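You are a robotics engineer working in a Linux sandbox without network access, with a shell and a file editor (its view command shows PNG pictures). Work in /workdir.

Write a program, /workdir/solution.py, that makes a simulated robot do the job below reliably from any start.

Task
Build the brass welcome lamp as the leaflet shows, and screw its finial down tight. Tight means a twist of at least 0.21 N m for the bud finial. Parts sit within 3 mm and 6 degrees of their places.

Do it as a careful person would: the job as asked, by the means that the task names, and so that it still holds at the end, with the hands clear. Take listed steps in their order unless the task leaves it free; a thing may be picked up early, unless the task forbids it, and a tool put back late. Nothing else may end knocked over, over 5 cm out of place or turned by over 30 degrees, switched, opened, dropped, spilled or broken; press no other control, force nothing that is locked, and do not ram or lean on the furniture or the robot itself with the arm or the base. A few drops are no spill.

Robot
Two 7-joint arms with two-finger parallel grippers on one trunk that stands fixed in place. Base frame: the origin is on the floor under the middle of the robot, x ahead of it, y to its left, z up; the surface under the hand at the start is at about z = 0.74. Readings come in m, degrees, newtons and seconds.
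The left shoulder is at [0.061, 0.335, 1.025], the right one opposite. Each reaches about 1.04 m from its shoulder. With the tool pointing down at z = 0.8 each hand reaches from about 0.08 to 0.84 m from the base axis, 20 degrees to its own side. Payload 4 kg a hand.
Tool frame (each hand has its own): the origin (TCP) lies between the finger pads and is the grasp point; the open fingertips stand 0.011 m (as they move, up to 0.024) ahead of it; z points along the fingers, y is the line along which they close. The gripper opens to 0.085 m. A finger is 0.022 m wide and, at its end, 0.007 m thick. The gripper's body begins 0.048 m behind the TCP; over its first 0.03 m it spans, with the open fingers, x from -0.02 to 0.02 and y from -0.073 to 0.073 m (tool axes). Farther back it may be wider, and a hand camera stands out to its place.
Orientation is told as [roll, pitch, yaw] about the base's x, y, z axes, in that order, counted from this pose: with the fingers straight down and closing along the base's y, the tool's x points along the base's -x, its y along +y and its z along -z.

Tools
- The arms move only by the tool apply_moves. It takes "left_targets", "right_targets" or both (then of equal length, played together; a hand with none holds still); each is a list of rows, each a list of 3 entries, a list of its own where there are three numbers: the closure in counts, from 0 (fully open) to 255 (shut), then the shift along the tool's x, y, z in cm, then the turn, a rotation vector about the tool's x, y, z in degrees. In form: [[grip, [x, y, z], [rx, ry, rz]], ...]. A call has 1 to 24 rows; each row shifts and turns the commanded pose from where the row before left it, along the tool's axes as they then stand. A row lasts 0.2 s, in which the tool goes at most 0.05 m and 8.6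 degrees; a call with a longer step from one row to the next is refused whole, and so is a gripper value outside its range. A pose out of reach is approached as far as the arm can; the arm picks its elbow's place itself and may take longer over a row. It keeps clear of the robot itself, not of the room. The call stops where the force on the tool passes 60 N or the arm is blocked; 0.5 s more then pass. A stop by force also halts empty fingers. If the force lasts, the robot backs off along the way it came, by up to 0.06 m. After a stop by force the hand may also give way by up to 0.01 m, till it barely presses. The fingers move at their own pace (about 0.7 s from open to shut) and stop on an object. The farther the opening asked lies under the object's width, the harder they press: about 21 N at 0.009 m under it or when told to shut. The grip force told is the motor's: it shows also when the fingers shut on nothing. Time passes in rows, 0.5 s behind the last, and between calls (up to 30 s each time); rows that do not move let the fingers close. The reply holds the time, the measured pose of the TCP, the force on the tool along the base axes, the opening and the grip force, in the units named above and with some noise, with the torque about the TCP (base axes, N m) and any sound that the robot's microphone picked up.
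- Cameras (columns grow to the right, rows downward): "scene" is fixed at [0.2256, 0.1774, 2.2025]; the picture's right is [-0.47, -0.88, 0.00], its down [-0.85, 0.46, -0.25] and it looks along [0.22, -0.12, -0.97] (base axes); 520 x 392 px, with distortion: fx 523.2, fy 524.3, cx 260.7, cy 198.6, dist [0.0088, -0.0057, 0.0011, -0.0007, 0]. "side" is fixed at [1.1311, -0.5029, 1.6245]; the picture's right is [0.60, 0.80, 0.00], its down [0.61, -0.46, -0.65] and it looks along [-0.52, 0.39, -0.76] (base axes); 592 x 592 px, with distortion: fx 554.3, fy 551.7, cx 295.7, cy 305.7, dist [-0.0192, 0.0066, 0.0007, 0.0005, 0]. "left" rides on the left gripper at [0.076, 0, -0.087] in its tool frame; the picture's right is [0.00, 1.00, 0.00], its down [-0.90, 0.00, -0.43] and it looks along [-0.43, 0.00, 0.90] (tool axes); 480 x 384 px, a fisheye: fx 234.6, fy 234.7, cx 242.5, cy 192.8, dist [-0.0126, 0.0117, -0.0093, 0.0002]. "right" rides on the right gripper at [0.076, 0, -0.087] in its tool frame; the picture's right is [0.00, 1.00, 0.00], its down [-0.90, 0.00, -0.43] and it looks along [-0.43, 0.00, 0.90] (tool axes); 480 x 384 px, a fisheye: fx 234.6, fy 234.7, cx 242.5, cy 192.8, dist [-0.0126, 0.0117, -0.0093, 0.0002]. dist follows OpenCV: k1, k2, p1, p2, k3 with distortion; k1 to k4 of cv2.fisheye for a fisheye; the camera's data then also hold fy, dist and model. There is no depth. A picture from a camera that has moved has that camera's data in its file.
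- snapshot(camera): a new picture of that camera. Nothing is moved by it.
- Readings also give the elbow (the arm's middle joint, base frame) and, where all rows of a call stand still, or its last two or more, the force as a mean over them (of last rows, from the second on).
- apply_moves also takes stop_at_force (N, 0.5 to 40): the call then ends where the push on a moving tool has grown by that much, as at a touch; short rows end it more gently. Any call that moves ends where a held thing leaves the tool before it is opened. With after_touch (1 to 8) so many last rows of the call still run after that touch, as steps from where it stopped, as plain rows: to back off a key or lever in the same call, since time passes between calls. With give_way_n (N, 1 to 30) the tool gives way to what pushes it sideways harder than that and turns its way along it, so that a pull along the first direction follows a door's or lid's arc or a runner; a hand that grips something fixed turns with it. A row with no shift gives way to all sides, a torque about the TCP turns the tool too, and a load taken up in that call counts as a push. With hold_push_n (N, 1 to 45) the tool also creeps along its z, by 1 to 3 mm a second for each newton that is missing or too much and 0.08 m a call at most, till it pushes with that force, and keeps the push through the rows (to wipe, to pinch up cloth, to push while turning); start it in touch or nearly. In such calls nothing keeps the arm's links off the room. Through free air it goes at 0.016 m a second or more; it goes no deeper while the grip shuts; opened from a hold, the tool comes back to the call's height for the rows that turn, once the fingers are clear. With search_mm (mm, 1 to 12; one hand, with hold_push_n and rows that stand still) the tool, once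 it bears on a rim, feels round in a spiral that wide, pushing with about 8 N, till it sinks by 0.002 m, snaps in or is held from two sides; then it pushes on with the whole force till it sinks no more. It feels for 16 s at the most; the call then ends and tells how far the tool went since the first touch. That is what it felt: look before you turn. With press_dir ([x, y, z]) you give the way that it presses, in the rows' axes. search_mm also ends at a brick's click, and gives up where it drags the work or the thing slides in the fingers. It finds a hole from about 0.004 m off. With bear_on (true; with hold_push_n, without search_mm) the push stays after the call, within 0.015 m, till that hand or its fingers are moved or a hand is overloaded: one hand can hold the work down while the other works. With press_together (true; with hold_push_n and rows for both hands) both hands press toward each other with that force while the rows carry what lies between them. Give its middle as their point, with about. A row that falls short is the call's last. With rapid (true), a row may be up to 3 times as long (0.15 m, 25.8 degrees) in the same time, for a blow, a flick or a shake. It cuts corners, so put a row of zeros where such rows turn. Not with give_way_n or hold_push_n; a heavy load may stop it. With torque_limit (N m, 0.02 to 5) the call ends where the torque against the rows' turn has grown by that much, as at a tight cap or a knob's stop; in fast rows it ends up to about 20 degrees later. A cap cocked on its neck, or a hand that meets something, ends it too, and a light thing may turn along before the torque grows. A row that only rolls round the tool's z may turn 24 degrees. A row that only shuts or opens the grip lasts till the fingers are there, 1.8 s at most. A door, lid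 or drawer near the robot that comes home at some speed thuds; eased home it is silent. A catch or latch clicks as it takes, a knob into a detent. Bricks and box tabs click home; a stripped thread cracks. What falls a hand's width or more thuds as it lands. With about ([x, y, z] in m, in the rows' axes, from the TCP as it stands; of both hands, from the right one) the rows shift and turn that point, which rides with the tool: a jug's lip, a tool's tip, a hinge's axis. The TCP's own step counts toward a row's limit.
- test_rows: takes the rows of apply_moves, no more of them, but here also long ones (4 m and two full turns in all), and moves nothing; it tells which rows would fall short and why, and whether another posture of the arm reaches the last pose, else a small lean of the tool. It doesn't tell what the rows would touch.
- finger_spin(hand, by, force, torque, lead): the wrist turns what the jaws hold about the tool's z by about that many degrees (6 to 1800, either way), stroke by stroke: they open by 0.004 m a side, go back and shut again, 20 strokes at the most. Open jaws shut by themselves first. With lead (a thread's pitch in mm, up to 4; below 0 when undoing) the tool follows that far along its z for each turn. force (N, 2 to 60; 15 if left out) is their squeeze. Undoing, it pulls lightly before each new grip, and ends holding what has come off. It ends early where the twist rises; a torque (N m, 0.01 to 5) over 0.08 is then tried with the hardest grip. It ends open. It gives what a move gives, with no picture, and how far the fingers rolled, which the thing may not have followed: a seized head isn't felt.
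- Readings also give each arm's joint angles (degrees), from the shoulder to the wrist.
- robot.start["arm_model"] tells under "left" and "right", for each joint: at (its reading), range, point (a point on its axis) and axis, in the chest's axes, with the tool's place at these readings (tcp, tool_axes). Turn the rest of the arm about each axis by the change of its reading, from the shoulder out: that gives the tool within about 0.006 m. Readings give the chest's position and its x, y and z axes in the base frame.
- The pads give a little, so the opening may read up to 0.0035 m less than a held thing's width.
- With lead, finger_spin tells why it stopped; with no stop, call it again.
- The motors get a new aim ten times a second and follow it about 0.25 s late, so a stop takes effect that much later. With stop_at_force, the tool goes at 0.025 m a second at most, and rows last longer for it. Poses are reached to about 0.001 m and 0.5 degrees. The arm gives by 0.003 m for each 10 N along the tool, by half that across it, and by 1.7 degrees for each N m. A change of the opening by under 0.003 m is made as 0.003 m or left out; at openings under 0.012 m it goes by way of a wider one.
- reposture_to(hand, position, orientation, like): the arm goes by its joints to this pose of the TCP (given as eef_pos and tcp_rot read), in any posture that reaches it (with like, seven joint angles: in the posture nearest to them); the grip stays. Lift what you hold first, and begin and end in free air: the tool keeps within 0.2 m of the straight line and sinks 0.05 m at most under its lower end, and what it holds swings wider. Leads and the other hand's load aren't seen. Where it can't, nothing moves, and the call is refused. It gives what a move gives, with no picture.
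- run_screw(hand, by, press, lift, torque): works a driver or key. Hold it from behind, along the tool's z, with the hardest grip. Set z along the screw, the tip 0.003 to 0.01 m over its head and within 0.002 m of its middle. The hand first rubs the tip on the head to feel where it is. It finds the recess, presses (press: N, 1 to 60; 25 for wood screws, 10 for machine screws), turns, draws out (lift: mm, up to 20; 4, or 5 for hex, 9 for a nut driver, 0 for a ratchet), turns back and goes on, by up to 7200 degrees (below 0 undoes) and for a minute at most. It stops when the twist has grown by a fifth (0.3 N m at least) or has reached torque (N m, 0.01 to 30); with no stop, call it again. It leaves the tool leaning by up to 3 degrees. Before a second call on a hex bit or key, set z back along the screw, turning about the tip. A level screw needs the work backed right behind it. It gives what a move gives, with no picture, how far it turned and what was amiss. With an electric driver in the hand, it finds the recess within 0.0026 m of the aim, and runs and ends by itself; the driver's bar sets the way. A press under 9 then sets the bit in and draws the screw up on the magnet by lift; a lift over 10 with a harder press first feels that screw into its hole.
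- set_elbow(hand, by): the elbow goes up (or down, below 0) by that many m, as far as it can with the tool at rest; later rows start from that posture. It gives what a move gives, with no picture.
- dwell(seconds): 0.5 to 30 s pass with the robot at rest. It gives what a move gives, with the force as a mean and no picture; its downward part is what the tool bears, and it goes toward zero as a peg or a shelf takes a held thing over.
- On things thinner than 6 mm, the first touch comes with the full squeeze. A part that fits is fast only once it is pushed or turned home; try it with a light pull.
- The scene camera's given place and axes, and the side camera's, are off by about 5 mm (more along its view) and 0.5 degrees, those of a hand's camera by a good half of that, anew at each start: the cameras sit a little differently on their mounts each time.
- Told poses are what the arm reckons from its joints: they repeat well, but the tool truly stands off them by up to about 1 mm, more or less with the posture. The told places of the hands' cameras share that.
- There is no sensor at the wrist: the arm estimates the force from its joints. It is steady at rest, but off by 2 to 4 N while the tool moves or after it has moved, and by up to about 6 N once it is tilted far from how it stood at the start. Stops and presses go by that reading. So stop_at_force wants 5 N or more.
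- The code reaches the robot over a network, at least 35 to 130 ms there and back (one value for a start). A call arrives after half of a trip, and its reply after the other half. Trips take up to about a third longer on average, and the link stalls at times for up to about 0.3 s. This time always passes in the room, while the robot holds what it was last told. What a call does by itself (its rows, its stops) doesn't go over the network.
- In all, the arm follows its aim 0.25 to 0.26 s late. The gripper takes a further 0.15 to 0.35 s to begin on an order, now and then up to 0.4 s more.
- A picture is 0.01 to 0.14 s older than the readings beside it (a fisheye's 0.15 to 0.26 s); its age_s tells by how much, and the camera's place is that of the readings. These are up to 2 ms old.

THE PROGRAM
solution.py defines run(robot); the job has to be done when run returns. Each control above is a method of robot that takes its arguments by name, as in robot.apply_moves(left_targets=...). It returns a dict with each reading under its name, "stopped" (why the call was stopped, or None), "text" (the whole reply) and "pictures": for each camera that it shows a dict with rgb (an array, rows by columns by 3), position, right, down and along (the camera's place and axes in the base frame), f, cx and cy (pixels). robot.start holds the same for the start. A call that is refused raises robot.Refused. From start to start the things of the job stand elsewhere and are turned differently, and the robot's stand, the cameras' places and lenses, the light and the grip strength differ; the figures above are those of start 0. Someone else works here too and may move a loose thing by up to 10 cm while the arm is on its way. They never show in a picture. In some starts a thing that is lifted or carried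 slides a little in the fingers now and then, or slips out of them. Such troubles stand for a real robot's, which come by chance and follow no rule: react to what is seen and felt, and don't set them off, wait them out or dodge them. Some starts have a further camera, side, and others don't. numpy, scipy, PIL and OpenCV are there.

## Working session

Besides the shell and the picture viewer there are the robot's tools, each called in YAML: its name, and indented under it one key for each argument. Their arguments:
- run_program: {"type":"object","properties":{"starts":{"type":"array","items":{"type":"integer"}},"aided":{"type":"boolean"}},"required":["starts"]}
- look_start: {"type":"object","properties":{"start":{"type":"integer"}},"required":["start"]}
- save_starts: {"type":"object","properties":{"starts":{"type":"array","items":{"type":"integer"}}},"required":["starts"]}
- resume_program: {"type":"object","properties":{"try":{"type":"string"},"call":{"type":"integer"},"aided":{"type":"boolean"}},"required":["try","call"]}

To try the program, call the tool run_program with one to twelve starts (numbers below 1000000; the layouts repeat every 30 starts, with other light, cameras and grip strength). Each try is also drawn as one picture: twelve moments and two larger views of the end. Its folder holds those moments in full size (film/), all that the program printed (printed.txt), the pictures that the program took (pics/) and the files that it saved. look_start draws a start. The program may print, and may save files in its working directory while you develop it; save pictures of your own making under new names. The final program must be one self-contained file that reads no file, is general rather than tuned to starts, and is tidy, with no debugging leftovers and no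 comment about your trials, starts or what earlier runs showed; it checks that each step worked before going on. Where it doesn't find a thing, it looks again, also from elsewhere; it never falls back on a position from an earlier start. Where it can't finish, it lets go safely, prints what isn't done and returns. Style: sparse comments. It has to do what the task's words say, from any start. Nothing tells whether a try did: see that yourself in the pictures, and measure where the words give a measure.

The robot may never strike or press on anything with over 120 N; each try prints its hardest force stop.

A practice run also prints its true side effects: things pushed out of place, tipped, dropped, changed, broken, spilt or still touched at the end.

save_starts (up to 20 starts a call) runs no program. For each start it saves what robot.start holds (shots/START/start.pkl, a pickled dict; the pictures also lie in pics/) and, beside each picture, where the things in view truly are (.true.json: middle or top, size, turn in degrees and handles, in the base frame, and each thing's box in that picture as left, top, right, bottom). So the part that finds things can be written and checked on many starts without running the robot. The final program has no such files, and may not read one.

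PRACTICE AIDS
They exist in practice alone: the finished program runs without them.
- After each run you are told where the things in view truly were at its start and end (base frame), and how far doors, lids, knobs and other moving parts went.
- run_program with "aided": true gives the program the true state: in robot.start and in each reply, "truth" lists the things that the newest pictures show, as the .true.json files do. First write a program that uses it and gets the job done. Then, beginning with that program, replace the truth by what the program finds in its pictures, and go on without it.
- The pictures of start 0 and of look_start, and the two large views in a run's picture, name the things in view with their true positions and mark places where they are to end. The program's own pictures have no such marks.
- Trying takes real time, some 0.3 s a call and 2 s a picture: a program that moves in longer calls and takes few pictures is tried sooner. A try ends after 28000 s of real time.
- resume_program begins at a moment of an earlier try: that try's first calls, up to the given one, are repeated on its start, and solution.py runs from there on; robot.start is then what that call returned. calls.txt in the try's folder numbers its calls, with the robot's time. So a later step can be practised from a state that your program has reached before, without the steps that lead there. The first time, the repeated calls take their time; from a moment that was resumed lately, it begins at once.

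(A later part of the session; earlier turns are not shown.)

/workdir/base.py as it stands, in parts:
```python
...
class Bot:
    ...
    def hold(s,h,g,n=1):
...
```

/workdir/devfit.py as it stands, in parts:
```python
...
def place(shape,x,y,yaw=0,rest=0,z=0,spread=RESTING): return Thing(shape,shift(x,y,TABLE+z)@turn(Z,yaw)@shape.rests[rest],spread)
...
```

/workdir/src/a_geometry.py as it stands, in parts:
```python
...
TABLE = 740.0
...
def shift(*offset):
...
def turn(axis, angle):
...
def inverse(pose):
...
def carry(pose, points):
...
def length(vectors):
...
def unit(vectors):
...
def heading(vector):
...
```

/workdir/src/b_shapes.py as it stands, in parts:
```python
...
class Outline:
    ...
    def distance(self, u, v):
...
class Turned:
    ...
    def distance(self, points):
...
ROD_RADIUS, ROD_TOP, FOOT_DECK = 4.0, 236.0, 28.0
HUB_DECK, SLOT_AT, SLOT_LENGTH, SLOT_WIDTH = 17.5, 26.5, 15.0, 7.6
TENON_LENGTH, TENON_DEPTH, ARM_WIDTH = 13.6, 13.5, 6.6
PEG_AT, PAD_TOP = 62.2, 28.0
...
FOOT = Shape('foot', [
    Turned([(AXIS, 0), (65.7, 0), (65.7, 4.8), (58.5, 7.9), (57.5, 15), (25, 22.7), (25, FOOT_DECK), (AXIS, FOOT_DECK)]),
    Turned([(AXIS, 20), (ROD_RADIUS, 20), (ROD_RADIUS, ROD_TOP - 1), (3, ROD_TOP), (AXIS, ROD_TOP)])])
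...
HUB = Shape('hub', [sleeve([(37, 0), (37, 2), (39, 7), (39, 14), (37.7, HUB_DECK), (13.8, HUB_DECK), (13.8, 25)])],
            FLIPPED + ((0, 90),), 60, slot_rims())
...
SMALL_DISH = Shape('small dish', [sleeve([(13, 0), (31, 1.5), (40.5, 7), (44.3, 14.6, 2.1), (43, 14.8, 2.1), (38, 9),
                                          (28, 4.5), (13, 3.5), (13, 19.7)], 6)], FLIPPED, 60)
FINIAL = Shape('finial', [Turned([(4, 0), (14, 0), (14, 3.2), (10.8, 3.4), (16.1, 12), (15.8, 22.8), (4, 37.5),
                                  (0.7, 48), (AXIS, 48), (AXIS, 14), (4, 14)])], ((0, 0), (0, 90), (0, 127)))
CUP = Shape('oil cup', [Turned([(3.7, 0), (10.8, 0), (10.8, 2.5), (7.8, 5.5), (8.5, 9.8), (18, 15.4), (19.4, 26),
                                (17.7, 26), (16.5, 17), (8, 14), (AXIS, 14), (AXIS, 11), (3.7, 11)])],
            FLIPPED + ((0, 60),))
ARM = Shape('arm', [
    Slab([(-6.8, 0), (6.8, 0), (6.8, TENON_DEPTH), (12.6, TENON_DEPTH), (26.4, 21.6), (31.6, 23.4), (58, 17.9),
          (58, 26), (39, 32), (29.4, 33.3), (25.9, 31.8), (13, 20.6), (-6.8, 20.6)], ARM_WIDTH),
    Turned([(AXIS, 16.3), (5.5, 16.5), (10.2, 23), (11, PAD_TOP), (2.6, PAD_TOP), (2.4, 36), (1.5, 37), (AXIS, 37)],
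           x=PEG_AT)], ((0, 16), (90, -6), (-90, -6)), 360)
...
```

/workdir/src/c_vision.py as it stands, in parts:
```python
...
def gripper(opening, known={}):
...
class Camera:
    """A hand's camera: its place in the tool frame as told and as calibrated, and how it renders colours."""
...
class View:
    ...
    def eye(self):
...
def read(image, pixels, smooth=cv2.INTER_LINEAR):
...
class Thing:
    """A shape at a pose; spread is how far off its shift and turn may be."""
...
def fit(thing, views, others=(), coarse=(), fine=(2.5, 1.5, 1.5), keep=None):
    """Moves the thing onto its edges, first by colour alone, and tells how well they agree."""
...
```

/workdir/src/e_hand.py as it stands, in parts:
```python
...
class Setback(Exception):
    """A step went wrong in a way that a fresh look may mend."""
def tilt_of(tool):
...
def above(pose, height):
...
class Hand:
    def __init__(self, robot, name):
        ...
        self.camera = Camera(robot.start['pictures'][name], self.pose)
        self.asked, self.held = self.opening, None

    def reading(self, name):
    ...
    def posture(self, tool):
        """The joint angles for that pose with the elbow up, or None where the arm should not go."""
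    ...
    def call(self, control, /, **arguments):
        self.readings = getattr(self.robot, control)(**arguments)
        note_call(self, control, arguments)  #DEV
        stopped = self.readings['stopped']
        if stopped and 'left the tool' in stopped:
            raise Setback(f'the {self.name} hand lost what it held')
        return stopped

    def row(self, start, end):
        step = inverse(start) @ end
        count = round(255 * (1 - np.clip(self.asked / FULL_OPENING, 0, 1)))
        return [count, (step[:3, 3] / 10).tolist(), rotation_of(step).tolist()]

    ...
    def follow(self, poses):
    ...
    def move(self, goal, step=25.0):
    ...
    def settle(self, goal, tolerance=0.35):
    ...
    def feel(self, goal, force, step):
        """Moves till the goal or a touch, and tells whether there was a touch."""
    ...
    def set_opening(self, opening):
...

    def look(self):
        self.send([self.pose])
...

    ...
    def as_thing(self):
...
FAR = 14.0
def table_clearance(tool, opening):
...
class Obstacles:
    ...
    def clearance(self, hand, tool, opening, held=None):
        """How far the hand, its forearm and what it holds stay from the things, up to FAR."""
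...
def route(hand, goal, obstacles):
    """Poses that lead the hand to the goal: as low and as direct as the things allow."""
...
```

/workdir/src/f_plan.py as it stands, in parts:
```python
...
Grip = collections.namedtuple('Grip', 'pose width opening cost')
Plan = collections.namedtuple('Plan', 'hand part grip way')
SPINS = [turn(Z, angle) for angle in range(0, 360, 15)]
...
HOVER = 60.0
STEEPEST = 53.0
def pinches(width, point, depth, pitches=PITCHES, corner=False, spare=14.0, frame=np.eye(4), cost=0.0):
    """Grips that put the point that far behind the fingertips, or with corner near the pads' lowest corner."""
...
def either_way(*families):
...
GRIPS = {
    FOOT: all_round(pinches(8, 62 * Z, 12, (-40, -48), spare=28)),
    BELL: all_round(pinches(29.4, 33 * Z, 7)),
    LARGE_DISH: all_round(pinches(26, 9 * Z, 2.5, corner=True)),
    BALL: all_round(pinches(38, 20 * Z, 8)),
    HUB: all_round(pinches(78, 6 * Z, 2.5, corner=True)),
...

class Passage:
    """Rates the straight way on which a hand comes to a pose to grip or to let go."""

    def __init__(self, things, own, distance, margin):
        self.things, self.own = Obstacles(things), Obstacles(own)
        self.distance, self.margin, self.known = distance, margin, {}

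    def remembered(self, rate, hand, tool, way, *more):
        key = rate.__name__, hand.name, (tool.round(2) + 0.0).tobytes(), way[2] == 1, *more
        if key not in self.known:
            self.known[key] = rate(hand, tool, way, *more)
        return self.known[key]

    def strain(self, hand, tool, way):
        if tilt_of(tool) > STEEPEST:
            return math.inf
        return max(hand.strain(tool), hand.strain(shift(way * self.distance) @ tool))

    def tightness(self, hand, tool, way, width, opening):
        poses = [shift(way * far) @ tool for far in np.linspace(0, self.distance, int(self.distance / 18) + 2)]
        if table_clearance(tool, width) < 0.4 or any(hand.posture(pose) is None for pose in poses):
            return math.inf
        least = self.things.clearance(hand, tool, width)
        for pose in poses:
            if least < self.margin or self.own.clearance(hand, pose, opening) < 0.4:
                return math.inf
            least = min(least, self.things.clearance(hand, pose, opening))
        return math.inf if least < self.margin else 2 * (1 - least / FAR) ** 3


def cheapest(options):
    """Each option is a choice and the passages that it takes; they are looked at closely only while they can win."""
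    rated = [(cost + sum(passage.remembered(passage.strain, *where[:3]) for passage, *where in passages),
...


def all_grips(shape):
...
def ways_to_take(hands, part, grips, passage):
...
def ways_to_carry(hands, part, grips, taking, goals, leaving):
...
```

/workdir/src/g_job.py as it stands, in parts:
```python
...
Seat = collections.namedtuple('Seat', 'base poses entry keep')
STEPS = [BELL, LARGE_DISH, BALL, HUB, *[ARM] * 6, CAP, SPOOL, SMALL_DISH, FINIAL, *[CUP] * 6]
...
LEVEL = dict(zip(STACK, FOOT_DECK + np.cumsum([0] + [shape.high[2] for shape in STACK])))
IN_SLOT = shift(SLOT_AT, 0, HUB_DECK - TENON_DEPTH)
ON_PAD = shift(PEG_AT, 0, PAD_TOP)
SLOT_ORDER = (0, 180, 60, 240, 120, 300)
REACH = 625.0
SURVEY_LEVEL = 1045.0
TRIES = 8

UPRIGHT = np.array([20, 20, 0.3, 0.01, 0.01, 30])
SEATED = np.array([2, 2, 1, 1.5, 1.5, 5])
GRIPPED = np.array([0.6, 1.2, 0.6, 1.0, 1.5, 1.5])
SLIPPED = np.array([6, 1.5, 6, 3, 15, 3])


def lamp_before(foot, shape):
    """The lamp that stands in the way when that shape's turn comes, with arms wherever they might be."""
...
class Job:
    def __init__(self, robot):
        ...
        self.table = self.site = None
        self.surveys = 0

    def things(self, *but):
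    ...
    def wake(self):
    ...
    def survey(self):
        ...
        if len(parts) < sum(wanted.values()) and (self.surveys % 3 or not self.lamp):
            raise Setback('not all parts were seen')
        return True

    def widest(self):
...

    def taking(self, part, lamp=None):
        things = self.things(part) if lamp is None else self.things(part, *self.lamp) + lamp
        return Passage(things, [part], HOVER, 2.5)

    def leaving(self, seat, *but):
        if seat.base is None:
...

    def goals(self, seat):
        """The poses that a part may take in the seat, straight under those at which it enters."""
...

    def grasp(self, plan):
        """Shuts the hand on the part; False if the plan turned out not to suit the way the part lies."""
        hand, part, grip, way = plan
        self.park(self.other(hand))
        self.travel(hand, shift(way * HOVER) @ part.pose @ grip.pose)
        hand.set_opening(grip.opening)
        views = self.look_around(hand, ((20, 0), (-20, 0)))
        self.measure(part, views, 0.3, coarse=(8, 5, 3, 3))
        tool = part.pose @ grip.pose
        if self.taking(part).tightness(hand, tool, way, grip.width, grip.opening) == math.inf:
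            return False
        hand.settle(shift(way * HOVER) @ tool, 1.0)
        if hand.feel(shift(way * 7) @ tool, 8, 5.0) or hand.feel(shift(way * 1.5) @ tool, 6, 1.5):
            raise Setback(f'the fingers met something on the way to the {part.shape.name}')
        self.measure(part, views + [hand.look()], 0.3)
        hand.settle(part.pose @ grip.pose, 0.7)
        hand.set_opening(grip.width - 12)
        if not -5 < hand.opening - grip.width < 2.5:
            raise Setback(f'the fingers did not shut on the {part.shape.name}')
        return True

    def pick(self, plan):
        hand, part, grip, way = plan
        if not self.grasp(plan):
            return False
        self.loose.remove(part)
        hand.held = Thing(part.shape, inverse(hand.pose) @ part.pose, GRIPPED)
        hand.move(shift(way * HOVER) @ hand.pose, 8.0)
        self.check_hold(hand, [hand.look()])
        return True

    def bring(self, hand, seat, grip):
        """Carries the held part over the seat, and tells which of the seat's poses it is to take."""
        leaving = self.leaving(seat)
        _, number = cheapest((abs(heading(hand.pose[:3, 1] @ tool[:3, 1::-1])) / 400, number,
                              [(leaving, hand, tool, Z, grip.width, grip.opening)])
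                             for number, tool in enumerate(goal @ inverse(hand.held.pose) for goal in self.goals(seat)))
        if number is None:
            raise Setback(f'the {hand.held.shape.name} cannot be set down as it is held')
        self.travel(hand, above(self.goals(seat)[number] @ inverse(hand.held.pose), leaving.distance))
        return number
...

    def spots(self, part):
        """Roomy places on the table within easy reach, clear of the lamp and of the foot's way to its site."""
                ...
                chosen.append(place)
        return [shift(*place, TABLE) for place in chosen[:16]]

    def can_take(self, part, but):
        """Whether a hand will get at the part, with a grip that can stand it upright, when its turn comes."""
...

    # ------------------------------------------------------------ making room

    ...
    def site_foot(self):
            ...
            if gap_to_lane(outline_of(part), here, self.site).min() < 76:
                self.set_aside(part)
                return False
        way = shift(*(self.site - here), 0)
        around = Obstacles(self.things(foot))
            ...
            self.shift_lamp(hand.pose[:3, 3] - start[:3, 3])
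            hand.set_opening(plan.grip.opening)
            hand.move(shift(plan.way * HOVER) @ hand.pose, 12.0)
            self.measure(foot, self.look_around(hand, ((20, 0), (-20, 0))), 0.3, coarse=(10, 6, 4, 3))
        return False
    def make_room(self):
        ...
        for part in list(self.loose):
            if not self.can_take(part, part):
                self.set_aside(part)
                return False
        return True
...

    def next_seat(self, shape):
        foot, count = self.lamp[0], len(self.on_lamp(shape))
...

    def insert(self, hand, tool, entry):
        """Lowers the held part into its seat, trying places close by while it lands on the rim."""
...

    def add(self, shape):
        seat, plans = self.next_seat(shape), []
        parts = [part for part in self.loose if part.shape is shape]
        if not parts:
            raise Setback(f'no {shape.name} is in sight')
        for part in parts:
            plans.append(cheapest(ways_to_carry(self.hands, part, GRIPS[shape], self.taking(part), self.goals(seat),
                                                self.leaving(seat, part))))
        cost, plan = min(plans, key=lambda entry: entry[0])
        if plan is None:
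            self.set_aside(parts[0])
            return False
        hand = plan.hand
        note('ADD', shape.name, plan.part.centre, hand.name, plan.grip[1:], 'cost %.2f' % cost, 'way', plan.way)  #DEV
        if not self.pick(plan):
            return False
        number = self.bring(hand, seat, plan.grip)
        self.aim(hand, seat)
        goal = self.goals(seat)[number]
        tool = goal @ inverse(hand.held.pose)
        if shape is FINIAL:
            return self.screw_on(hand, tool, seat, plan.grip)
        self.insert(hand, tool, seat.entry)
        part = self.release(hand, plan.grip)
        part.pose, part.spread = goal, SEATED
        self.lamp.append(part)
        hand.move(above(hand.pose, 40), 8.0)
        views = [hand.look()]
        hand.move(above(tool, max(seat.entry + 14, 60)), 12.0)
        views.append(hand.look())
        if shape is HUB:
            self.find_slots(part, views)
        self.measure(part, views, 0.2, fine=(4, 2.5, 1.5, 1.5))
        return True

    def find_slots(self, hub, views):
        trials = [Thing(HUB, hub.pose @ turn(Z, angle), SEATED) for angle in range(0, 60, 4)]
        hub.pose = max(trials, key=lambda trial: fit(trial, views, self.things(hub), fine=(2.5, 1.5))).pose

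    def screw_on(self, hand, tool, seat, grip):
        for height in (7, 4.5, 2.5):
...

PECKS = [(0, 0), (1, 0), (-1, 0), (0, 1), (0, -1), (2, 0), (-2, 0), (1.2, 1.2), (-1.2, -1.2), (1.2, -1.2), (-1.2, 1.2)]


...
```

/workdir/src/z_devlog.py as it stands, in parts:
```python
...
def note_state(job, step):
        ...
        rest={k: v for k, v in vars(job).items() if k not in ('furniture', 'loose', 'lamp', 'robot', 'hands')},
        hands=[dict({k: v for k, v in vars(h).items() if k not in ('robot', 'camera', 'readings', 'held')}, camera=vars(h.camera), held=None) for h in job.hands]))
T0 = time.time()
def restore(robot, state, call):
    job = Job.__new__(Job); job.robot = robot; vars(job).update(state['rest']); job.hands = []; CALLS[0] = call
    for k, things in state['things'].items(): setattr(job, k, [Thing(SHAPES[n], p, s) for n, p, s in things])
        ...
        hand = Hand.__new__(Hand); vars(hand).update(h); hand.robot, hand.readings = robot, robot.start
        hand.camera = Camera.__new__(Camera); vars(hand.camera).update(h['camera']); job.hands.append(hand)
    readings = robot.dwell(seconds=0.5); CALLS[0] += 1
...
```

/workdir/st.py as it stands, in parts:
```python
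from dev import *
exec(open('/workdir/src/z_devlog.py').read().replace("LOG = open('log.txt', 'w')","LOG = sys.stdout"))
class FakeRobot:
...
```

```bash
cd /workdir; python3 - <<'E'
s=open('src/f_plan.py').read()
old=s[s.index("class Passage:"):s.index("def cheapest")]
new='''class Passage:
    """Rates the straight way on which a hand comes to a pose to grip or to let go."""

    def __init__(self, things, own, distance, margin, slack=0.0):
        self.things, self.own = Obstacles(things), Obstacles(own)
        self.distance, self.margin, self.slack, self.known = distance, margin, slack, {}

    def remembered(self, rate, hand, tool, way, *more):
        key = rate.__name__, hand.name, (tool.round(2) + 0.0).tobytes(), way[2] == 1, *more
        if key not in self.known:
            self.known[key] = rate(hand, tool, way, *more)
        return self.known[key]

    def strain(self, hand, tool, way):
        if tilt_of(tool) > STEEPEST + 3 * self.slack:
            return math.inf
        return max(hand.strain(tool), hand.strain(shift(way * self.distance) @ tool))

    def tightness(self, hand, tool, way, width, opening):
        poses = [shift(way * far) @ tool for far in np.linspace(0, self.distance, int(self.distance / 18) + 2)]
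        if table_clearance(tool, width) < 0.4 - self.slack / 2 or any(hand.posture(pose) is None for pose in poses):
            return math.inf
        least, own = self.things.clearance(hand, tool, width), 4.0
        for pose in poses:
            least = min(least, self.things.clearance(hand, pose, opening))
            own = min(own, self.own.clearance(hand, pose, opening))
            if min(least - self.margin, own - 0.4) < -self.slack:
                return math.inf
        return 2 * (1 - least / FAR) ** 3 + 1.5 * (1 - own / 4) ** 2


'''
s=s.replace(old,new)
s=s.replace("""

class Passage:""","""TENON_GRIPS = either_way(*(pinches(TENON_HEIGHT, (0, -side * TENON_HEIGHT / 2, 0), 2.2, (6,), frame=turn(X, -side * 90))
                           for side in (-1, 1)))


class Passage:""",1)
s+='''

def hands_apart(first, second):
    """Whether two hands can come to these grips on one part, and leave them, without touching."""
    backs = [shift(-far * Z) for far in (0, 15, 30)]
    pairs = [(first.pose, second.pose @ back) for back in backs] + [(first.pose @ back, second.pose) for back in backs]
    return all(gripper(second.opening).distance(carry(inverse(b) @ a, gripper(first.opening).skin)).min() > 5
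               for a, b in pairs)


def ways_to_meet(giver, given, taker, grips, passage):
    """Poses in the air at which the taker, coming from its own side, can grip what the giver holds."""
    for grip in filter(functools.partial(hands_apart, given), grips):
        first, second = given.pose[:3, 2], grip.pose[:3, 2]
        up, left, axes = -unit(first + second), unit(second - first) * giver.side, np.eye(4)
        axes[:3, :3] = np.cross(left, up), left, up
        for x, y, z, yaw in itertools.product((420, 500, 580), (-240, -120, 0, 120, 240), (110, 190, 270), (-25, 0, 25)):
            pose = shift(x, y, TABLE + z) @ turn(Z, yaw) @ axes
            passages = [(passage, hand, pose @ each.pose, -(pose @ each.pose)[:3, 2], *each[1:3])
                        for hand, each in ((giver, given), (taker, grip))]
            yield grip.cost + z / 200, (pose, grip), passages
'''
open('src/f_plan.py','w').write(s)
s=open('src/b_shapes.py').read()
s=s.replace("TENON_LENGTH, TENON_DEPTH, ARM_WIDTH = 13.6, 13.5, 6.6","TENON_HEIGHT, TENON_DEPTH, ARM_WIDTH = 20.6, 13.5, 6.6")
open('src/b_shapes.py','w').write(s)
s=open('src/e_hand.py').read()
s=s.replace("""        self.asked, self.held = self.opening, None
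""","""        self.asked, self.held, self.grip, self.way_out = self.opening, None, None, None
""")
s=s.replace("""        self.readings = getattr(self.robot, control)(**arguments)
        note_call(self, control, arguments)  #DEV
        stopped = self.readings['stopped']
        if stopped and 'left the tool' in stopped:
            raise Setback(f'the {self.name} hand lost what it held')
        return stopped
""","""        try:
            self.readings = getattr(self.robot, control)(**arguments)
        except self.robot.Refused as reason:
            raise Setback(f'a move was refused: {reason}') from None
        note_call(self, control, arguments)  #DEV
        stopped = self.readings['stopped']
        if self.held and (self.opening < self.grip.width - 5.5 or 'left the tool' in (stopped or '')):
            self.held = None
            raise Setback(f'the {self.name} hand lost what it held')
        return stopped
""")
open('src/e_hand.py','w').write(s)
E
cat > t7.py <<'E'
from st import *
for rest in ARM.rests[1:]:
    for g in TENON_GRIPS:
        t=shift(0,0,TABLE)@rest@g.pose
        print(tilt_of(t).__round__(1), table_clearance(t,g.width).round(2), g.pose[:3,3], g.pose[:3,1], [ (k) for k,b in enumerate(all_grips(ARM)) if hands_apart(g,b)] if tilt_of(t)<90 else '')
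for k,g in enumerate(all_grips(ARM)):
    if k%2==0: print(k,g.pose[:3,3],g.pose[:3,2],g.width,table_clearance(shift(0,0,TABLE)@ARM.rests[0]@g.pose,g.width).round(1)) if k<16 or k in range(26,48) else 0
E
python3 t7.py
```

```text
168.0 -355.73 [  2.3 -22.2  10.3] [0. 0. 1.] 
168.0 -355.73 [  2.3 -22.2  10.3] [ 0. -0. -1.] 
0.0 2.26 [ 2.3 22.2 10.3] [ 0.  0. -1.] [44, 45, 46, 47, 56, 57, 58, 59, 60, 61, 62, 63]
0.0 2.26 [ 2.3 22.2 10.3] [ 0. -0.  1.] [44, 45, 46, 47, 56, 57, 58, 59, 60, 61, 62, 63]
0.0 2.26 [  2.3 -22.2  10.3] [0. 0. 1.] [44, 45, 46, 47, 56, 57, 58, 59, 60, 61, 62, 63]
0.0 2.26 [  2.3 -22.2  10.3] [ 0. -0. -1.] [44, 45, 46, 47, 56, 57, 58, 59, 60, 61, 62, 63]
168.0 -355.73 [ 2.3 22.2 10.3] [ 0.  0. -1.] 
168.0 -355.73 [ 2.3 22.2 10.3] [ 0. -0.  1.] 
0 [16.   0.  41.7] [ 0.  0. -1.] 6.6 11.7
2 [22.   0.  40.9] [-0.3  0.  -1. ] 6.6 9.2
4 [26.9  0.  38.8] [-0.5  0.  -0.9] 6.6 7.6
6 [20.1  0.  44. ] [ 0.3  0.  -1. ] 6.6 14.9
8 [25.   0.  44.7] [ 0.  0. -1.] 6.6 12.1
10 [29.9  0.  44. ] [-0.3  0.  -1. ] 6.6 10.1
12 [33.9  0.  42.3] [-0.5  0.  -0.9] 6.6 9.1
14 [37.3  0.  39.7] [-0.7  0.  -0.7] 6.6 8.8
26 [27.7  0.  43.9] [-0.3  0.  -1. ] 6.6 10.6
28 [33.   0.  41.6] [-0.5  0.  -0.8] 6.6 8.9
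30 [37.4  0.  37.9] [-0.7  0.  -0.7] 6.6 8.2
32 [18.3  0.  36.6] [ 0.9  0.  -0.4] 6.6 8.3
34 [21.4  0.  41.2] [ 0.7  0.  -0.7] 6.6 9.7
36 [25.6  0.  44.7] [ 0.5  0.  -0.8] 6.6 11.9
38 [30.6  0.  46.9] [ 0.3  0.  -1. ] 6.6 14.8
40 [36.   0.  47.7] [ 0.  0. -1.] 6.6 11.9
42 [41.4  0.  46.9] [-0.3  0.  -1. ] 6.6 9.7
44 [46.4  0.  44.7] [-0.5  0.  -0.8] 6.6 8.3
46 [50.6  0.  41.2] [-0.7  0.  -0.7] 6.6 7.7
```

```bash
cd /workdir; sed -i 's/pinches(TENON_HEIGHT, (0, -side \* TENON_HEIGHT \/ 2, 0), 2.2,/pinches(TENON_HEIGHT, (-3, -side * TENON_HEIGHT \/ 2, 0), 3.4,/' src/f_plan.py
python3 - <<'E'
s=open('src/g_job.py').read()
def between(a,b): return s[s.index(a):s.index(b)]
def swap(a,b,new):
    global s
    s=s.replace(between(a,b),new)

s=s.replace("SLOT_ORDER = (0, 180, 60, 240, 120, 300)\n","PECKS = [(0, 0), (1, 0), (-1, 0), (0, 1), (0, -1), (2, 0), (-2, 0), (1.2, 1.2), (-1.2, -1.2), (1.2, -1.2), (-1.2, 1.2)]\n")
s=s.replace("TRIES = 8\n","TRIES = 20\n")
s=s.replace("SLIPPED = np.array([6, 1.5, 6, 3, 15, 3])\n","SLIPPED = np.array([6, 1.5, 6, 3, 15, 3])\nIN_AIR = np.array([3, 3, 3, 2, 2, 2])\n")
s=s.replace("""        self.surveys = 0
""","""        self.surveys, self.unsure, self.prepared = 0, True, False
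""")
s=s.replace("""            raise Setback('not all parts were seen')
        return True
""","""            raise Setback('not all parts were seen')
""")
swap("    def leaving(self","    def goals(","""    def leaving(self, seat, *but, slack=0.0):
        if seat.base is None:
            return Passage(self.things(*but), [], HOVER, 5.0, slack)
        return Passage(self.things(*but, *self.lamp), self.lamp, seat.entry + 14, 5.0, slack)

""")
s=s.replace("""    def taking(self, part, lamp=None):
        things = self.things(part) if lamp is None else self.things(part, *self.lamp) + lamp
        return Passage(things, [part], HOVER, 2.5)
""","""    def taking(self, part, slack=0.0):
        return Passage(self.things(part), [part], HOVER, 3.0, slack)
""")
swap("    def grasp(self","    def spots(","""    def grasp(self, plan):
        \"\"\"Shuts the hand on the part; False if the plan turns out not to suit the way the part lies.\"\"\"
        hand, part, grip, way = plan
        other = self.other(hand)
        others = self.things() + [other.as_thing()] * bool(other.held)
        if not other.held:
            self.park(other)
        self.travel(hand, shift(way * HOVER) @ part.pose @ grip.pose)
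        hand.set_opening(grip.opening)
        views = self.look_around(hand, ((20, 0), (-20, 0)))
        self.measure(part, views, 0.3, others, coarse=(8, 5, 3, 3))
        tool = part.pose @ grip.pose
        if self.taking(part, 0.8).tightness(hand, tool, way, grip.width, grip.opening) == math.inf:
            return False
        hand.settle(shift(way * HOVER) @ tool, 1.0)
        hand.grip, hand.way_out = grip, hand.pose
        if hand.feel(shift(way * 7) @ tool, 8, 5.0) or hand.feel(shift(way * 1.5) @ tool, 6, 1.5):
            raise Setback(f'the fingers met something on the way to the {part.shape.name}')
        self.measure(part, views + [hand.look()], 0.3, others)
        hand.settle(part.pose @ grip.pose, 0.7)
        hand.set_opening(grip.width - 12)
        if not -5 < hand.opening - grip.width < 2.5:
            raise Setback(f'the fingers did not shut on the {part.shape.name}')
        return True

    def pick(self, plan):
        hand, part, grip, way = plan
        if not self.grasp(plan):
            return False
        self.loose.remove(part)
        hand.held = Thing(part.shape, inverse(hand.pose) @ part.pose, GRIPPED)
        hand.back_out()
        self.check_hold(hand, [hand.look()])
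        return True

    def pose_in(self, seat, hand):
        \"\"\"The number of the seat's pose that suits the way the part is held, or None.\"\"\"
        leaving = self.leaving(seat, slack=2.0)
        tools = [goal @ inverse(hand.held.pose) for goal in self.goals(seat)]
        return cheapest((abs(heading(hand.pose[:3, 1] @ tool[:3, 1::-1])) / 400, number,
                         [(leaving, hand, tool, Z, *hand.grip[1:3])]) for number, tool in enumerate(tools))[1]

    def bring(self, hand, seat):
        \"\"\"Carries the held part over the seat, and tells which of the seat's poses it is to take.\"\"\"
        number = self.pose_in(seat, hand)
        if number is None:
            raise Setback(f'the {hand.held.shape.name} cannot be set down as it is held')
        self.travel(hand, above(self.goals(seat)[number] @ inverse(hand.held.pose), self.leaving(seat).distance))
        return number

    def put_down(self, hand, seat):
        part = Thing(hand.held.shape, self.goals(seat)[self.bring(hand, seat)])
        self.check_hold(hand, [hand.look()])
        tool = part.pose @ inverse(hand.held.pose)
        hand.move(above(tool, HOVER))
        hand.way_out = hand.pose
        if hand.feel(above(tool, 5), 8, 5.0):
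            raise Setback('the place is not free')
        hand.feel(above(tool, -1.5), 5, 1.0)
        hand.let_go()
        hand.back_out()
        self.loose.append(part)
        self.measure(part, [hand.look()], 0.3, coarse=(6, 4, 3))

    def get_rid(self, hand):
        \"\"\"Sets the held part down in a roomy place: in a way that it rests, or else just as it is held.\"\"\"
        part = Thing(hand.held.shape, hand.pose @ hand.held.pose)
        for seat in self.places(part):
            if self.pose_in(seat, hand) is not None:
                return self.put_down(hand, seat)
        raise Setback(f'there is no place for the {part.shape.name}')

    def lay_down(self, hand):
        \"\"\"Lowers whatever the fingers hold till it touches the table, and lets go.\"\"\"
        part = Thing(hand.held.shape, hand.pose @ hand.held.pose)
        for spot in self.spots(part):
            poses = route(hand, shift(spot[:3, 3] + 110 * Z - part.centre) @ hand.pose, self.surroundings(hand))
            if poses:
                hand.follow(poses)
                hand.way_out = hand.pose
                hand.feel(above(hand.pose, -table_clearance(hand.pose, hand.opening)), 6, 4.0)
                hand.let_go()
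                hand.back_out()
                return
        raise Setback(f'there is no way to set the {part.shape.name} down')

""")
s=s.replace("""        return [shift(*place, TABLE) for place in chosen[:16]]
""","""        return [shift(*place, TABLE) for place in chosen[:60]]

    def places(self, part):
        \"\"\"Seats on the table, first those in which the part stands upright.\"\"\"
        spots = self.spots(part)
        return [Seat(None, [spot @ spin @ rest for spin in SPINS[::2]], 0, None) for rest in part.shape.rests for spot in spots]
""")
swap("    def can_take(","    # ------------------------------------------------------------ making room","""    def can_take(self, part):
        \"\"\"Whether a hand will get at the part, with a grip that can stand it upright, when its turn comes.\"\"\"
        lamp = lamp_before(Thing(FOOT, shift(*self.site, TABLE)), part.shape)
        taking = Passage(self.things(part, *self.lamp) + lamp, [part], HOVER, 3.5)
        grips = [grip for grip in all_grips(part.shape) if tilt_of(part.shape.rests[0] @ grip.pose) < STEEPEST]
        return cheapest(ways_to_take(self.hands, part, grips + TENON_GRIPS * (part.shape is ARM), taking))[0] < 5

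    def set_aside(self, part, *tests):
        \"\"\"Moves the part to a place where it passes the first of the tests that it can pass anywhere.\"\"\"
        taking, grips, here = self.taking(part), all_grips(part.shape), part.pose
        if part.shape is ARM and here[2, 2] < 0.7:
            return self.hand_over(part)

        def passes(test, pose):
            part.pose = pose
            passed = has_moved(part, here, 40, 360) or abs(pose[2, 2] - here[2, 2]) > 0.3 or test is tests[0]
            passed = passed and test(part)
            part.pose = here
            return passed

        seats = self.places(part)
        for upright, test in itertools.product((True, False), tests):
            for seat in (seat for seat in seats if (seat.poses[0][2, 2] > 0.9) == upright):
                leaving = self.leaving(seat, part)
                if cheapest(ways_to_carry(self.hands, part, grips, taking, seat.poses, leaving))[1] is None:
                    continue
                if upright and part.shape is not ARM:
                    seat = seat._replace(poses=seat.poses * passes(test, seat.poses[0]))
                else:
                    seat = seat._replace(poses=[pose for pose in seat.poses if passes(test, pose)])
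                _, plan = cheapest(ways_to_carry(self.hands, part, grips, taking, seat.poses, leaving))
                if plan:
                    note('SET ASIDE', part.shape.name, part.centre, 'to', seat.poses[0][:2, 3], plan.hand.name, plan.grip[1:], test.__name__)  #DEV
                    if self.pick(plan):
                        self.put_down(plan.hand, seat)
                    return
        raise Setback(f'the {part.shape.name} lies where neither hand can take it')

    def hand_over(self, part):
        \"\"\"Stands up an arm that lies on its side: one hand lifts it by the tenon, the other takes it from there.\"\"\"
        _, plan = cheapest(ways_to_take(self.hands, part, TENON_GRIPS, self.taking(part)))
        if plan is None:
            raise Setback('an arm lies where neither hand can take it')
        giver, taker = plan.hand, self.other(plan.hand)
        meeting = Passage(self.things(part), [], HOVER, 13.0)
        _, choice = cheapest(ways_to_meet(giver, plan.grip, taker, all_grips(ARM), meeting))
        note('HAND OVER', part.centre, giver.name, choice and (choice[0][:3, 3], choice[1]))  #DEV
        if choice is None:
            raise Setback('the hands have no room to meet')
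        pose, grip = choice
        if not self.pick(plan):
            return
        self.travel(giver, pose @ plan.grip.pose)
        self.check_hold(giver, [giver.look()])
        part = Thing(ARM, giver.pose @ giver.held.pose, IN_AIR)
        if not self.grasp(Plan(taker, part, grip, -(part.pose @ grip.pose)[:3, 2])):
            raise Setback('the other hand cannot take the arm')
        taker.held, taker.way_out = Thing(ARM, inverse(taker.pose) @ part.pose, GRIPPED), None
        giver.way_out = giver.pose @ shift(-HOVER * Z)
        giver.let_go()
        giver.back_out()
        self.park(giver)
        self.check_hold(taker, [taker.look()])
        self.get_rid(taker)

""")
s=s.replace("""                self.set_aside(part)
                return False
        way =""","""                self.set_aside(part, self.can_take)
                return False
        way =""")
s=s.replace("""            hand.set_opening(plan.grip.opening)
            hand.move(shift(plan.way * HOVER) @ hand.pose, 12.0)
""","""            hand.way_out = shift(plan.way * HOVER) @ hand.pose
            hand.let_go()
            hand.back_out()
""")
s=s.replace("""            if not self.can_take(part, part):
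                self.set_aside(part)
""","""            if not self.can_take(part):
                self.set_aside(part, self.can_take)
""")
swap("    def next_seat(","    def insert(","""    def free_seats(self, shape):
        foot = self.lamp[0]
        if shape is ARM:
            seats = [Seat(self.on_lamp(HUB)[0], [spin @ IN_SLOT], TENON_DEPTH, None) for spin in SPINS[::4]]
        elif shape is CUP:
            seats = [Seat(arm, [ON_PAD @ spin for spin in SPINS], ARM.high[2] - PAD_TOP, None) for arm in self.on_lamp(ARM)]
        else:
            spins = SPINS
            if shape is SMALL_DISH:
                spins = [turn(Z, heading(self.on_lamp(HUB)[0].pose[:3, 0])) @ spin for spin in SPINS[2::4]]
            seats = [Seat(foot, [above(spin, LEVEL[shape]) for spin in spins], ROD_TOP - LEVEL[shape],
                          lambda points: points[:, 2] > max(LEVEL[shape] + 2, 160))]
        return [seat for seat in seats
                if all(length(carry(seat.base.pose, seat.poses[0][:3, 3]) - part.pose[:3, 3]) > 12 for part in self.on_lamp(shape))]

    def best_plan(self, parts):
        \"\"\"The cheapest way found to bring one of these like parts to a free seat: its cost, plan and seat.\"\"\"
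        best = math.inf, None, None
        for seat, part in itertools.product(self.free_seats(parts[0].shape), parts):
            cost, plan = cheapest(ways_to_carry(self.hands, part, GRIPS[part.shape], self.taking(part), self.goals(seat),
                                                self.leaving(seat, part)))
            if cost < best[0]:
                best = cost, plan, seat
            if cost < 0.7:
                break
        return best

    def can_add(self, part):
        return self.best_plan([part])[0] < 3.5

    def aim(self, hand, seat):
        \"\"\"Measures the seat and the held part in the same pictures.\"\"\"
        views = self.look_around(hand, ((45, 0), (-45, 0), (0, 0)))
        widest = self.widest()
        trial = Thing(widest.shape, widest.pose, UPRIGHT)
        self.measure(trial, views, 0.15, self.things(widest), coarse=(8, 5, 3), fine=())
        if has_moved(trial, widest.pose, 2.0, 90):
            self.shift_lamp(trial.centre - widest.centre)
        before = seat.base.pose
        self.measure(seat.base, views, 0.25, keep=seat.keep, fine=(4, 2.5, 1.5, 1.5))
        if seat.base.shape is HUB:
            for arm in self.on_lamp(ARM):
                arm.pose = seat.base.pose @ inverse(before) @ arm.pose
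        self.check_hold(hand, views)

""")
s=s[:s.index("    def add(self")]+'''    def add(self, shape):
        parts = [part for part in self.loose if part.shape is shape]
        if not parts:
            raise Setback(f'no {shape.name} is in sight')
        cost, plan, seat = self.best_plan(parts)
        if plan is None:
            return self.set_aside(parts[self.surveys % len(parts)], self.can_add, self.can_take)
        hand = plan.hand
        note('ADD', shape.name, plan.part.centre, hand.name, np.array(plan.grip[1:]), 'cost %.2f' % cost, 'way', plan.way)  #DEV
        if not self.pick(plan):
            return
        number = self.bring(hand, seat)
        self.aim(hand, seat)
        part = Thing(shape, self.goals(seat)[number], SEATED)
        tool = part.pose @ inverse(hand.held.pose)
        hand.way_out = above(tool, max(seat.entry + 14, 60))
        if shape is FINIAL:
            self.screw_on(hand, tool, seat.entry)
        else:
            self.insert(hand, tool, seat.entry)
        hand.let_go()
        hand.move(above(hand.pose, 40), 8.0)
        views = [hand.look()]
        hand.back_out()
        views.append(hand.look())
        if shape is HUB:
            self.find_slots(part, views)
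        self.measure(part, views, 0.2, fine=(4, 2.5, 1.5, 1.5))
        self.lamp.append(part)

    def find_slots(self, hub, views):
        trials = [Thing(HUB, hub.pose @ turn(Z, angle), SEATED) for angle in range(0, 60, 4)]
        hub.pose = max(trials, key=lambda trial: fit(trial, views, self.things(hub), fine=(2.5, 1.5))).pose

    def screw_on(self, hand, tool, entry):
        for height in (7, 4.5, 2.5):
            hand.move(above(tool, entry + height), 3.0)
        hand.feel(above(tool, 0), 5, 0.7)
        note('finial touch', hand.pose[:3, 3] - tool[:3, 3])  #DEV
        hand.held = None
        for _ in range(4):
            hand.call('finger_spin', hand=hand.name, by=1080, force=20, torque=0.3, lead=1.25)
            note('spin', hand.pose[:3, 3] - tool[:3, 3], hand.readings['text'][-600:])  #DEV
            hand.asked = hand.opening
            hand.look()

    # ------------------------------------------------------------ the whole job

    def free_hands(self):
        """Backs both hands out of where they are, and sets down what they hold."""
        for hand in sorted(self.hands, key=lambda hand: bool(hand.held)):
            if hand.grip and not hand.held:
                hand.let_go()
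            hand.back_out()
            if not hand.held and self.other(hand).held:
                self.park(hand)
        for hand in self.hands:
            try:
                if hand.held:
                    self.check_hold(hand, [hand.look()])
                    self.get_rid(hand)
            except Setback:
                hand.back_out()
                if hand.held:
                    self.lay_down(hand)

    def advance(self):
        """Does the next thing that the job needs."""
        if self.unsure:
            self.free_hands()
            self.survey()
            self.unsure = False
        elif len(self.lamp) == 1 and not self.prepared:
            self.prepared = self.site_foot() and self.make_room()
        else:
            self.add(STEPS[len(self.lamp) - 1])

    def build(self):
        if self.table is None:  #DEV
            self.wake()
        tries = 0
        while len(self.lamp) <= len(STEPS):
            built = len(self.lamp)
            note_state(self, 'survey' if self.unsure else STEPS[len(self.lamp) - 1].name)  #DEV
            try:
                self.advance()
            except Setback as trouble:
                note('SETBACK', trouble)  #DEV
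                self.unsure, self.prepared = True, False
            tries = 0 if len(self.lamp) > built else tries + 1
            if tries > TRIES:
                raise Setback('too many tries')
        for hand in self.hands:
            self.park(hand)


def run(robot):
    job = Job(robot)
    try:
        job.build()
    except (Setback, SystemExit) as trouble:
        print('Not done:', trouble, len(job.lamp))
    finally:  #DEV
        note_save(job)  #DEV
'''
open('src/g_job.py','w').write(s)
s=open('src/e_hand.py').read()
s=s.replace("""    def look(self):""","""    def let_go(self):
        self.held = None
        if self.grip:
            self.set_opening(max(self.grip.opening, self.opening))
        self.grip = None

    def back_out(self):
        \"\"\"Goes straight to the pose from which the hand came into a tight place.\"\"\"
        if self.way_out is not None:
            self.move(self.way_out, 8.0 if self.held else 12.0)
        self.way_out = None

    def look(self):""")
open('src/e_hand.py','w').write(s)
s=open('src/z_devlog.py').read()
s=s.replace("('robot', 'camera', 'readings', 'held')}, camera=vars(h.camera), held=None)","('robot', 'camera', 'readings', 'held', 'grip')}, camera=vars(h.camera), held=h.held and pack([h.held])[0], grip=h.grip and tuple(h.grip))")
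s=s.replace("        hand.camera = Camera.__new__","        hand.held = h['held'] and Thing(SHAPES[h['held'][0]], *h['held'][1:]); hand.grip = h.get('grip') and Grip(*h['grip']); hand.way_out = h.get('way_out')\n        hand.camera = Camera.__new__")
s=s.replace("job.robot = robot; vars(job)","job.robot = robot; job.unsure, job.prepared = False, True; vars(job)")
open('src/z_devlog.py','w').write(s)
E
cat > t7.py <<'E'
from st import *
job=job_at('015_start1',485)
part=[p for p in job.loose if p.shape is ARM][0]
t=time.time(); print(job.best_plan([part]), time.time()-t)
job.pick=lambda plan: False
job.set_aside(part,job.can_add,job.can_take); print(time.time()-t)
part.pose=shift(420,-300,TABLE)@turn(Z,30)@ARM.rests[1]
job.hand_over(part); print(time.time()-t)
E
python3 t7.py && python3 build.py resume 015_start1 485
```

```text
(inf, None, None) 0.06129622459411621Traceback (most recent call last):
  File "/workdir/t7.py", line 6, in <module>
    job.set_aside(part,job.can_add,job.can_take); print(time.time()-t)
    ~~~~~~~~~~~~~^^^^^^^^^^^^^^^^^^^^^^^^^^^^^^^
  File "/workdir/src/g_job.py", line 328, in set_aside
    note('SET ASIDE', part.shape.name, part.centre, 'to', seat.poses[0][:2, 3], plan.hand.name, plan.grip[1:], test.__name__)  #DEV
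    ^^^^
NameError: name 'note' is not defined. Did you mean: 'None'?
```

```bash
cd /workdir; sed -i 's|^exec(open(./workdir/src/z_devlog.py.*|import dev as _d; exec(open("/workdir/src/z_devlog.py").read().replace("LOG = open(\\x27log.txt\\x27, \\x27w\\x27)","LOG = sys.stdout"),vars(_d)); from dev import *|' st.py; python3 t7.py && python3 build.py resume 015_start1 485
```

```text
(inf, None, None) 0.06387042999267578
SET ASIDE arm [ 453.3 -174.3  751.4] to [ 363.1 -180.4] left (6.6, 19.6, 0.48462809917355376) can_add
0.785118818283081
HAND OVER [ 420.  -300.   747.9] right (array([ 500., -240.,  850.]), Grip(pose=array([[-1. ,  0. ,  0.3, 56.6],
       [ 0. ,  1. ,  0. ,  0. ],
       [-0.3,  0. , -1. , 45.7],
       [ 0. ,  0. ,  0. ,  1. ]]), width=22, opening=32, cost=0.5846280991735537))
2.0135631561279297
1844 lines
```

resume_program:
  try: "015_start1"
  call: 485

```text
start 1: the program ran to its end; ended at 2319 s after 1197 calls; force stops 0; side effects: wl dish is still touched; picture: runs/016_start1/film.png
truly, at the start (base frame, m): lamp foot middle [0.602, -0.087, 0.858], turned -92.0 degrees; bell sleeve middle [0.732, -0.064, 0.758], turned -125.0 degrees; large drip dish middle [0.672, 0.1, 0.749], turned -80.0 degrees; ball sleeve middle [0.435, 0.312, 0.76], turned -81.0 degrees; arm hub middle [0.537, 0.307, 0.752], turned -129.0 degrees; lamp arm middle [0.453, -0.174, 0.75], turned 43.0 degrees; oil cup middle [0.552, -0.217, 0.753], turned -64.0 degrees; lamp arm middle [0.371, -0.26, 0.75], turned 65.0 degrees; oil cup middle [0.691, -0.323, 0.753], turned 161.0 degrees; lamp arm middle [0.528, -0.365, 0.765], turned -3.0 degrees; oil cup middle [0.649, -0.519, 0.753], turned -7.0 degrees; lamp arm middle [0.398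, -0.5, 0.75], turned -64.0 degrees; oil cup middle [0.76, -0.224, 0.753], turned -40.0 degrees; lamp arm middle [0.556, -0.44, 0.761], turned 171.0 degrees; oil cup middle [0.737, -0.453, 0.753], turned 176.0 degrees; lamp arm middle [0.399, -0.366, 0.75], turned -140.0 degrees
truly, at the end (base frame, m): lamp foot middle [0.566, -0.044, 0.858], turned -88.0 degrees; bell sleeve middle [0.567, -0.043, 0.785], turned -110.0 degrees; large drip dish middle [0.567, -0.043, 0.812], turned -90.0 degrees; ball sleeve middle [0.567, -0.044, 0.841], turned -69.0 degrees; arm hub middle [0.567, -0.044, 0.873], turned -134.0 degrees; lamp arm middle [0.625, -0.058, 0.883], turned -14.0 degrees; oil cup middle [0.552, -0.217, 0.753], turned -64.0 degrees; lamp arm middle [0.526, -0.087, 0.883], turned -134.0 degrees; oil cup middle [0.691, -0.323, 0.753], turned 161.0 degrees; lamp arm middle [0.55, 0.013, 0.883], turned 106.0 degrees; oil cup middle [0.649, -0.519, 0.753], turned -7.0 degrees; lamp arm middle [0.608, -0.001, 0.883], turned 46.0 degrees; oil cup middle [0.76, -0.224, 0.753], turned -40.0 degrees; lamp arm middle [0.583, -0.101, 0.883], turned -74.0 degrees; oil cup middle [0.737, -0.453, 0.753], turned 176.0 degrees; lamp arm middle [0.509, -0.029, 0.883], turned 166.0 degrees
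Not done: too many tries 13
```

```bash
cd /workdir; grep -v '^ \.' runs/016_start1/log.txt | grep -v '^fit\|^survey' | cut -c1-170 | head -32
```

```text
STEP arm call 486 cpu 1 clock 262
SET ASIDE arm [ 453.3 -174.3  751.4] to [ 363.1 -180.4] left (6.6, 19.6, 0.48462809917355376) can_add
STEP arm call 516 cpu 2 clock 284
ADD arm [ 400.8 -180.9  751.4] right [ 6.6 19.6  0. ] cost 0.33 way [0. 0. 1.]
peck 0 0 off line [-0.9  0.  -8. ]
seated [-0.2  0.1  0.6]
STEP hub cap call 559 cpu 3 clock 319
ADD hub cap [408.7 226.1 747. ] left [63.  73.   0.3] cost 0.73 way [0. 0. 1.]
peck 0 0 off line [ 0.2 -0.5 -7.1]
seated [-0.2 -0.1  1.8]
seated [-0.1 -0.2  0.7]
STEP spool sleeve call 605 cpu 4 clock 359
ADD spool sleeve [476.6 217.2 762.8] right [28.  42.   0.1] cost 0.32 way [0. 0. 1.]
peck 0 0 off line [ 0.2  0.1 -6.2]
seated [ 0.2  0.4 -0.4]
STEP small dish call 651 cpu 5 clock 398
ADD small dish [667.6 409.  749.8] left [26.  36.   0.1] cost 0.36 way [0. 0. 1.]
SETBACK the foot is not where it was expected
STEP survey call 686 cpu 6 clock 423
STEP small dish call 752 cpu 27 clock 488
ADD small dish [579.8 218.6 749.7] right [26.  36.   0.1] cost 0.37 way [0. 0. 1.]
SETBACK the foot is not where it was expected
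STEP survey call 783 cpu 28 clock 515
STEP small dish call 852 cpu 37 clock 569
ADD small dish [600.4 180.2 749.7] right [26.  36.   0.1] cost 0.33 way [0. 0. 1.]
SETBACK the foot is not where it was expected
STEP survey call 882 cpu 38 clock 593
STEP small dish call 951 cpu 60 clock 660
ADD small dish [600.4 180.9 749.7] right [26.  36.   0.1] cost 0.33 way [0. 0. 1.]
SETBACK the foot is not where it was expected
STEP survey call 983 cpu 60 clock 690
STEP small dish call 1052 cpu 80 clock 754
```

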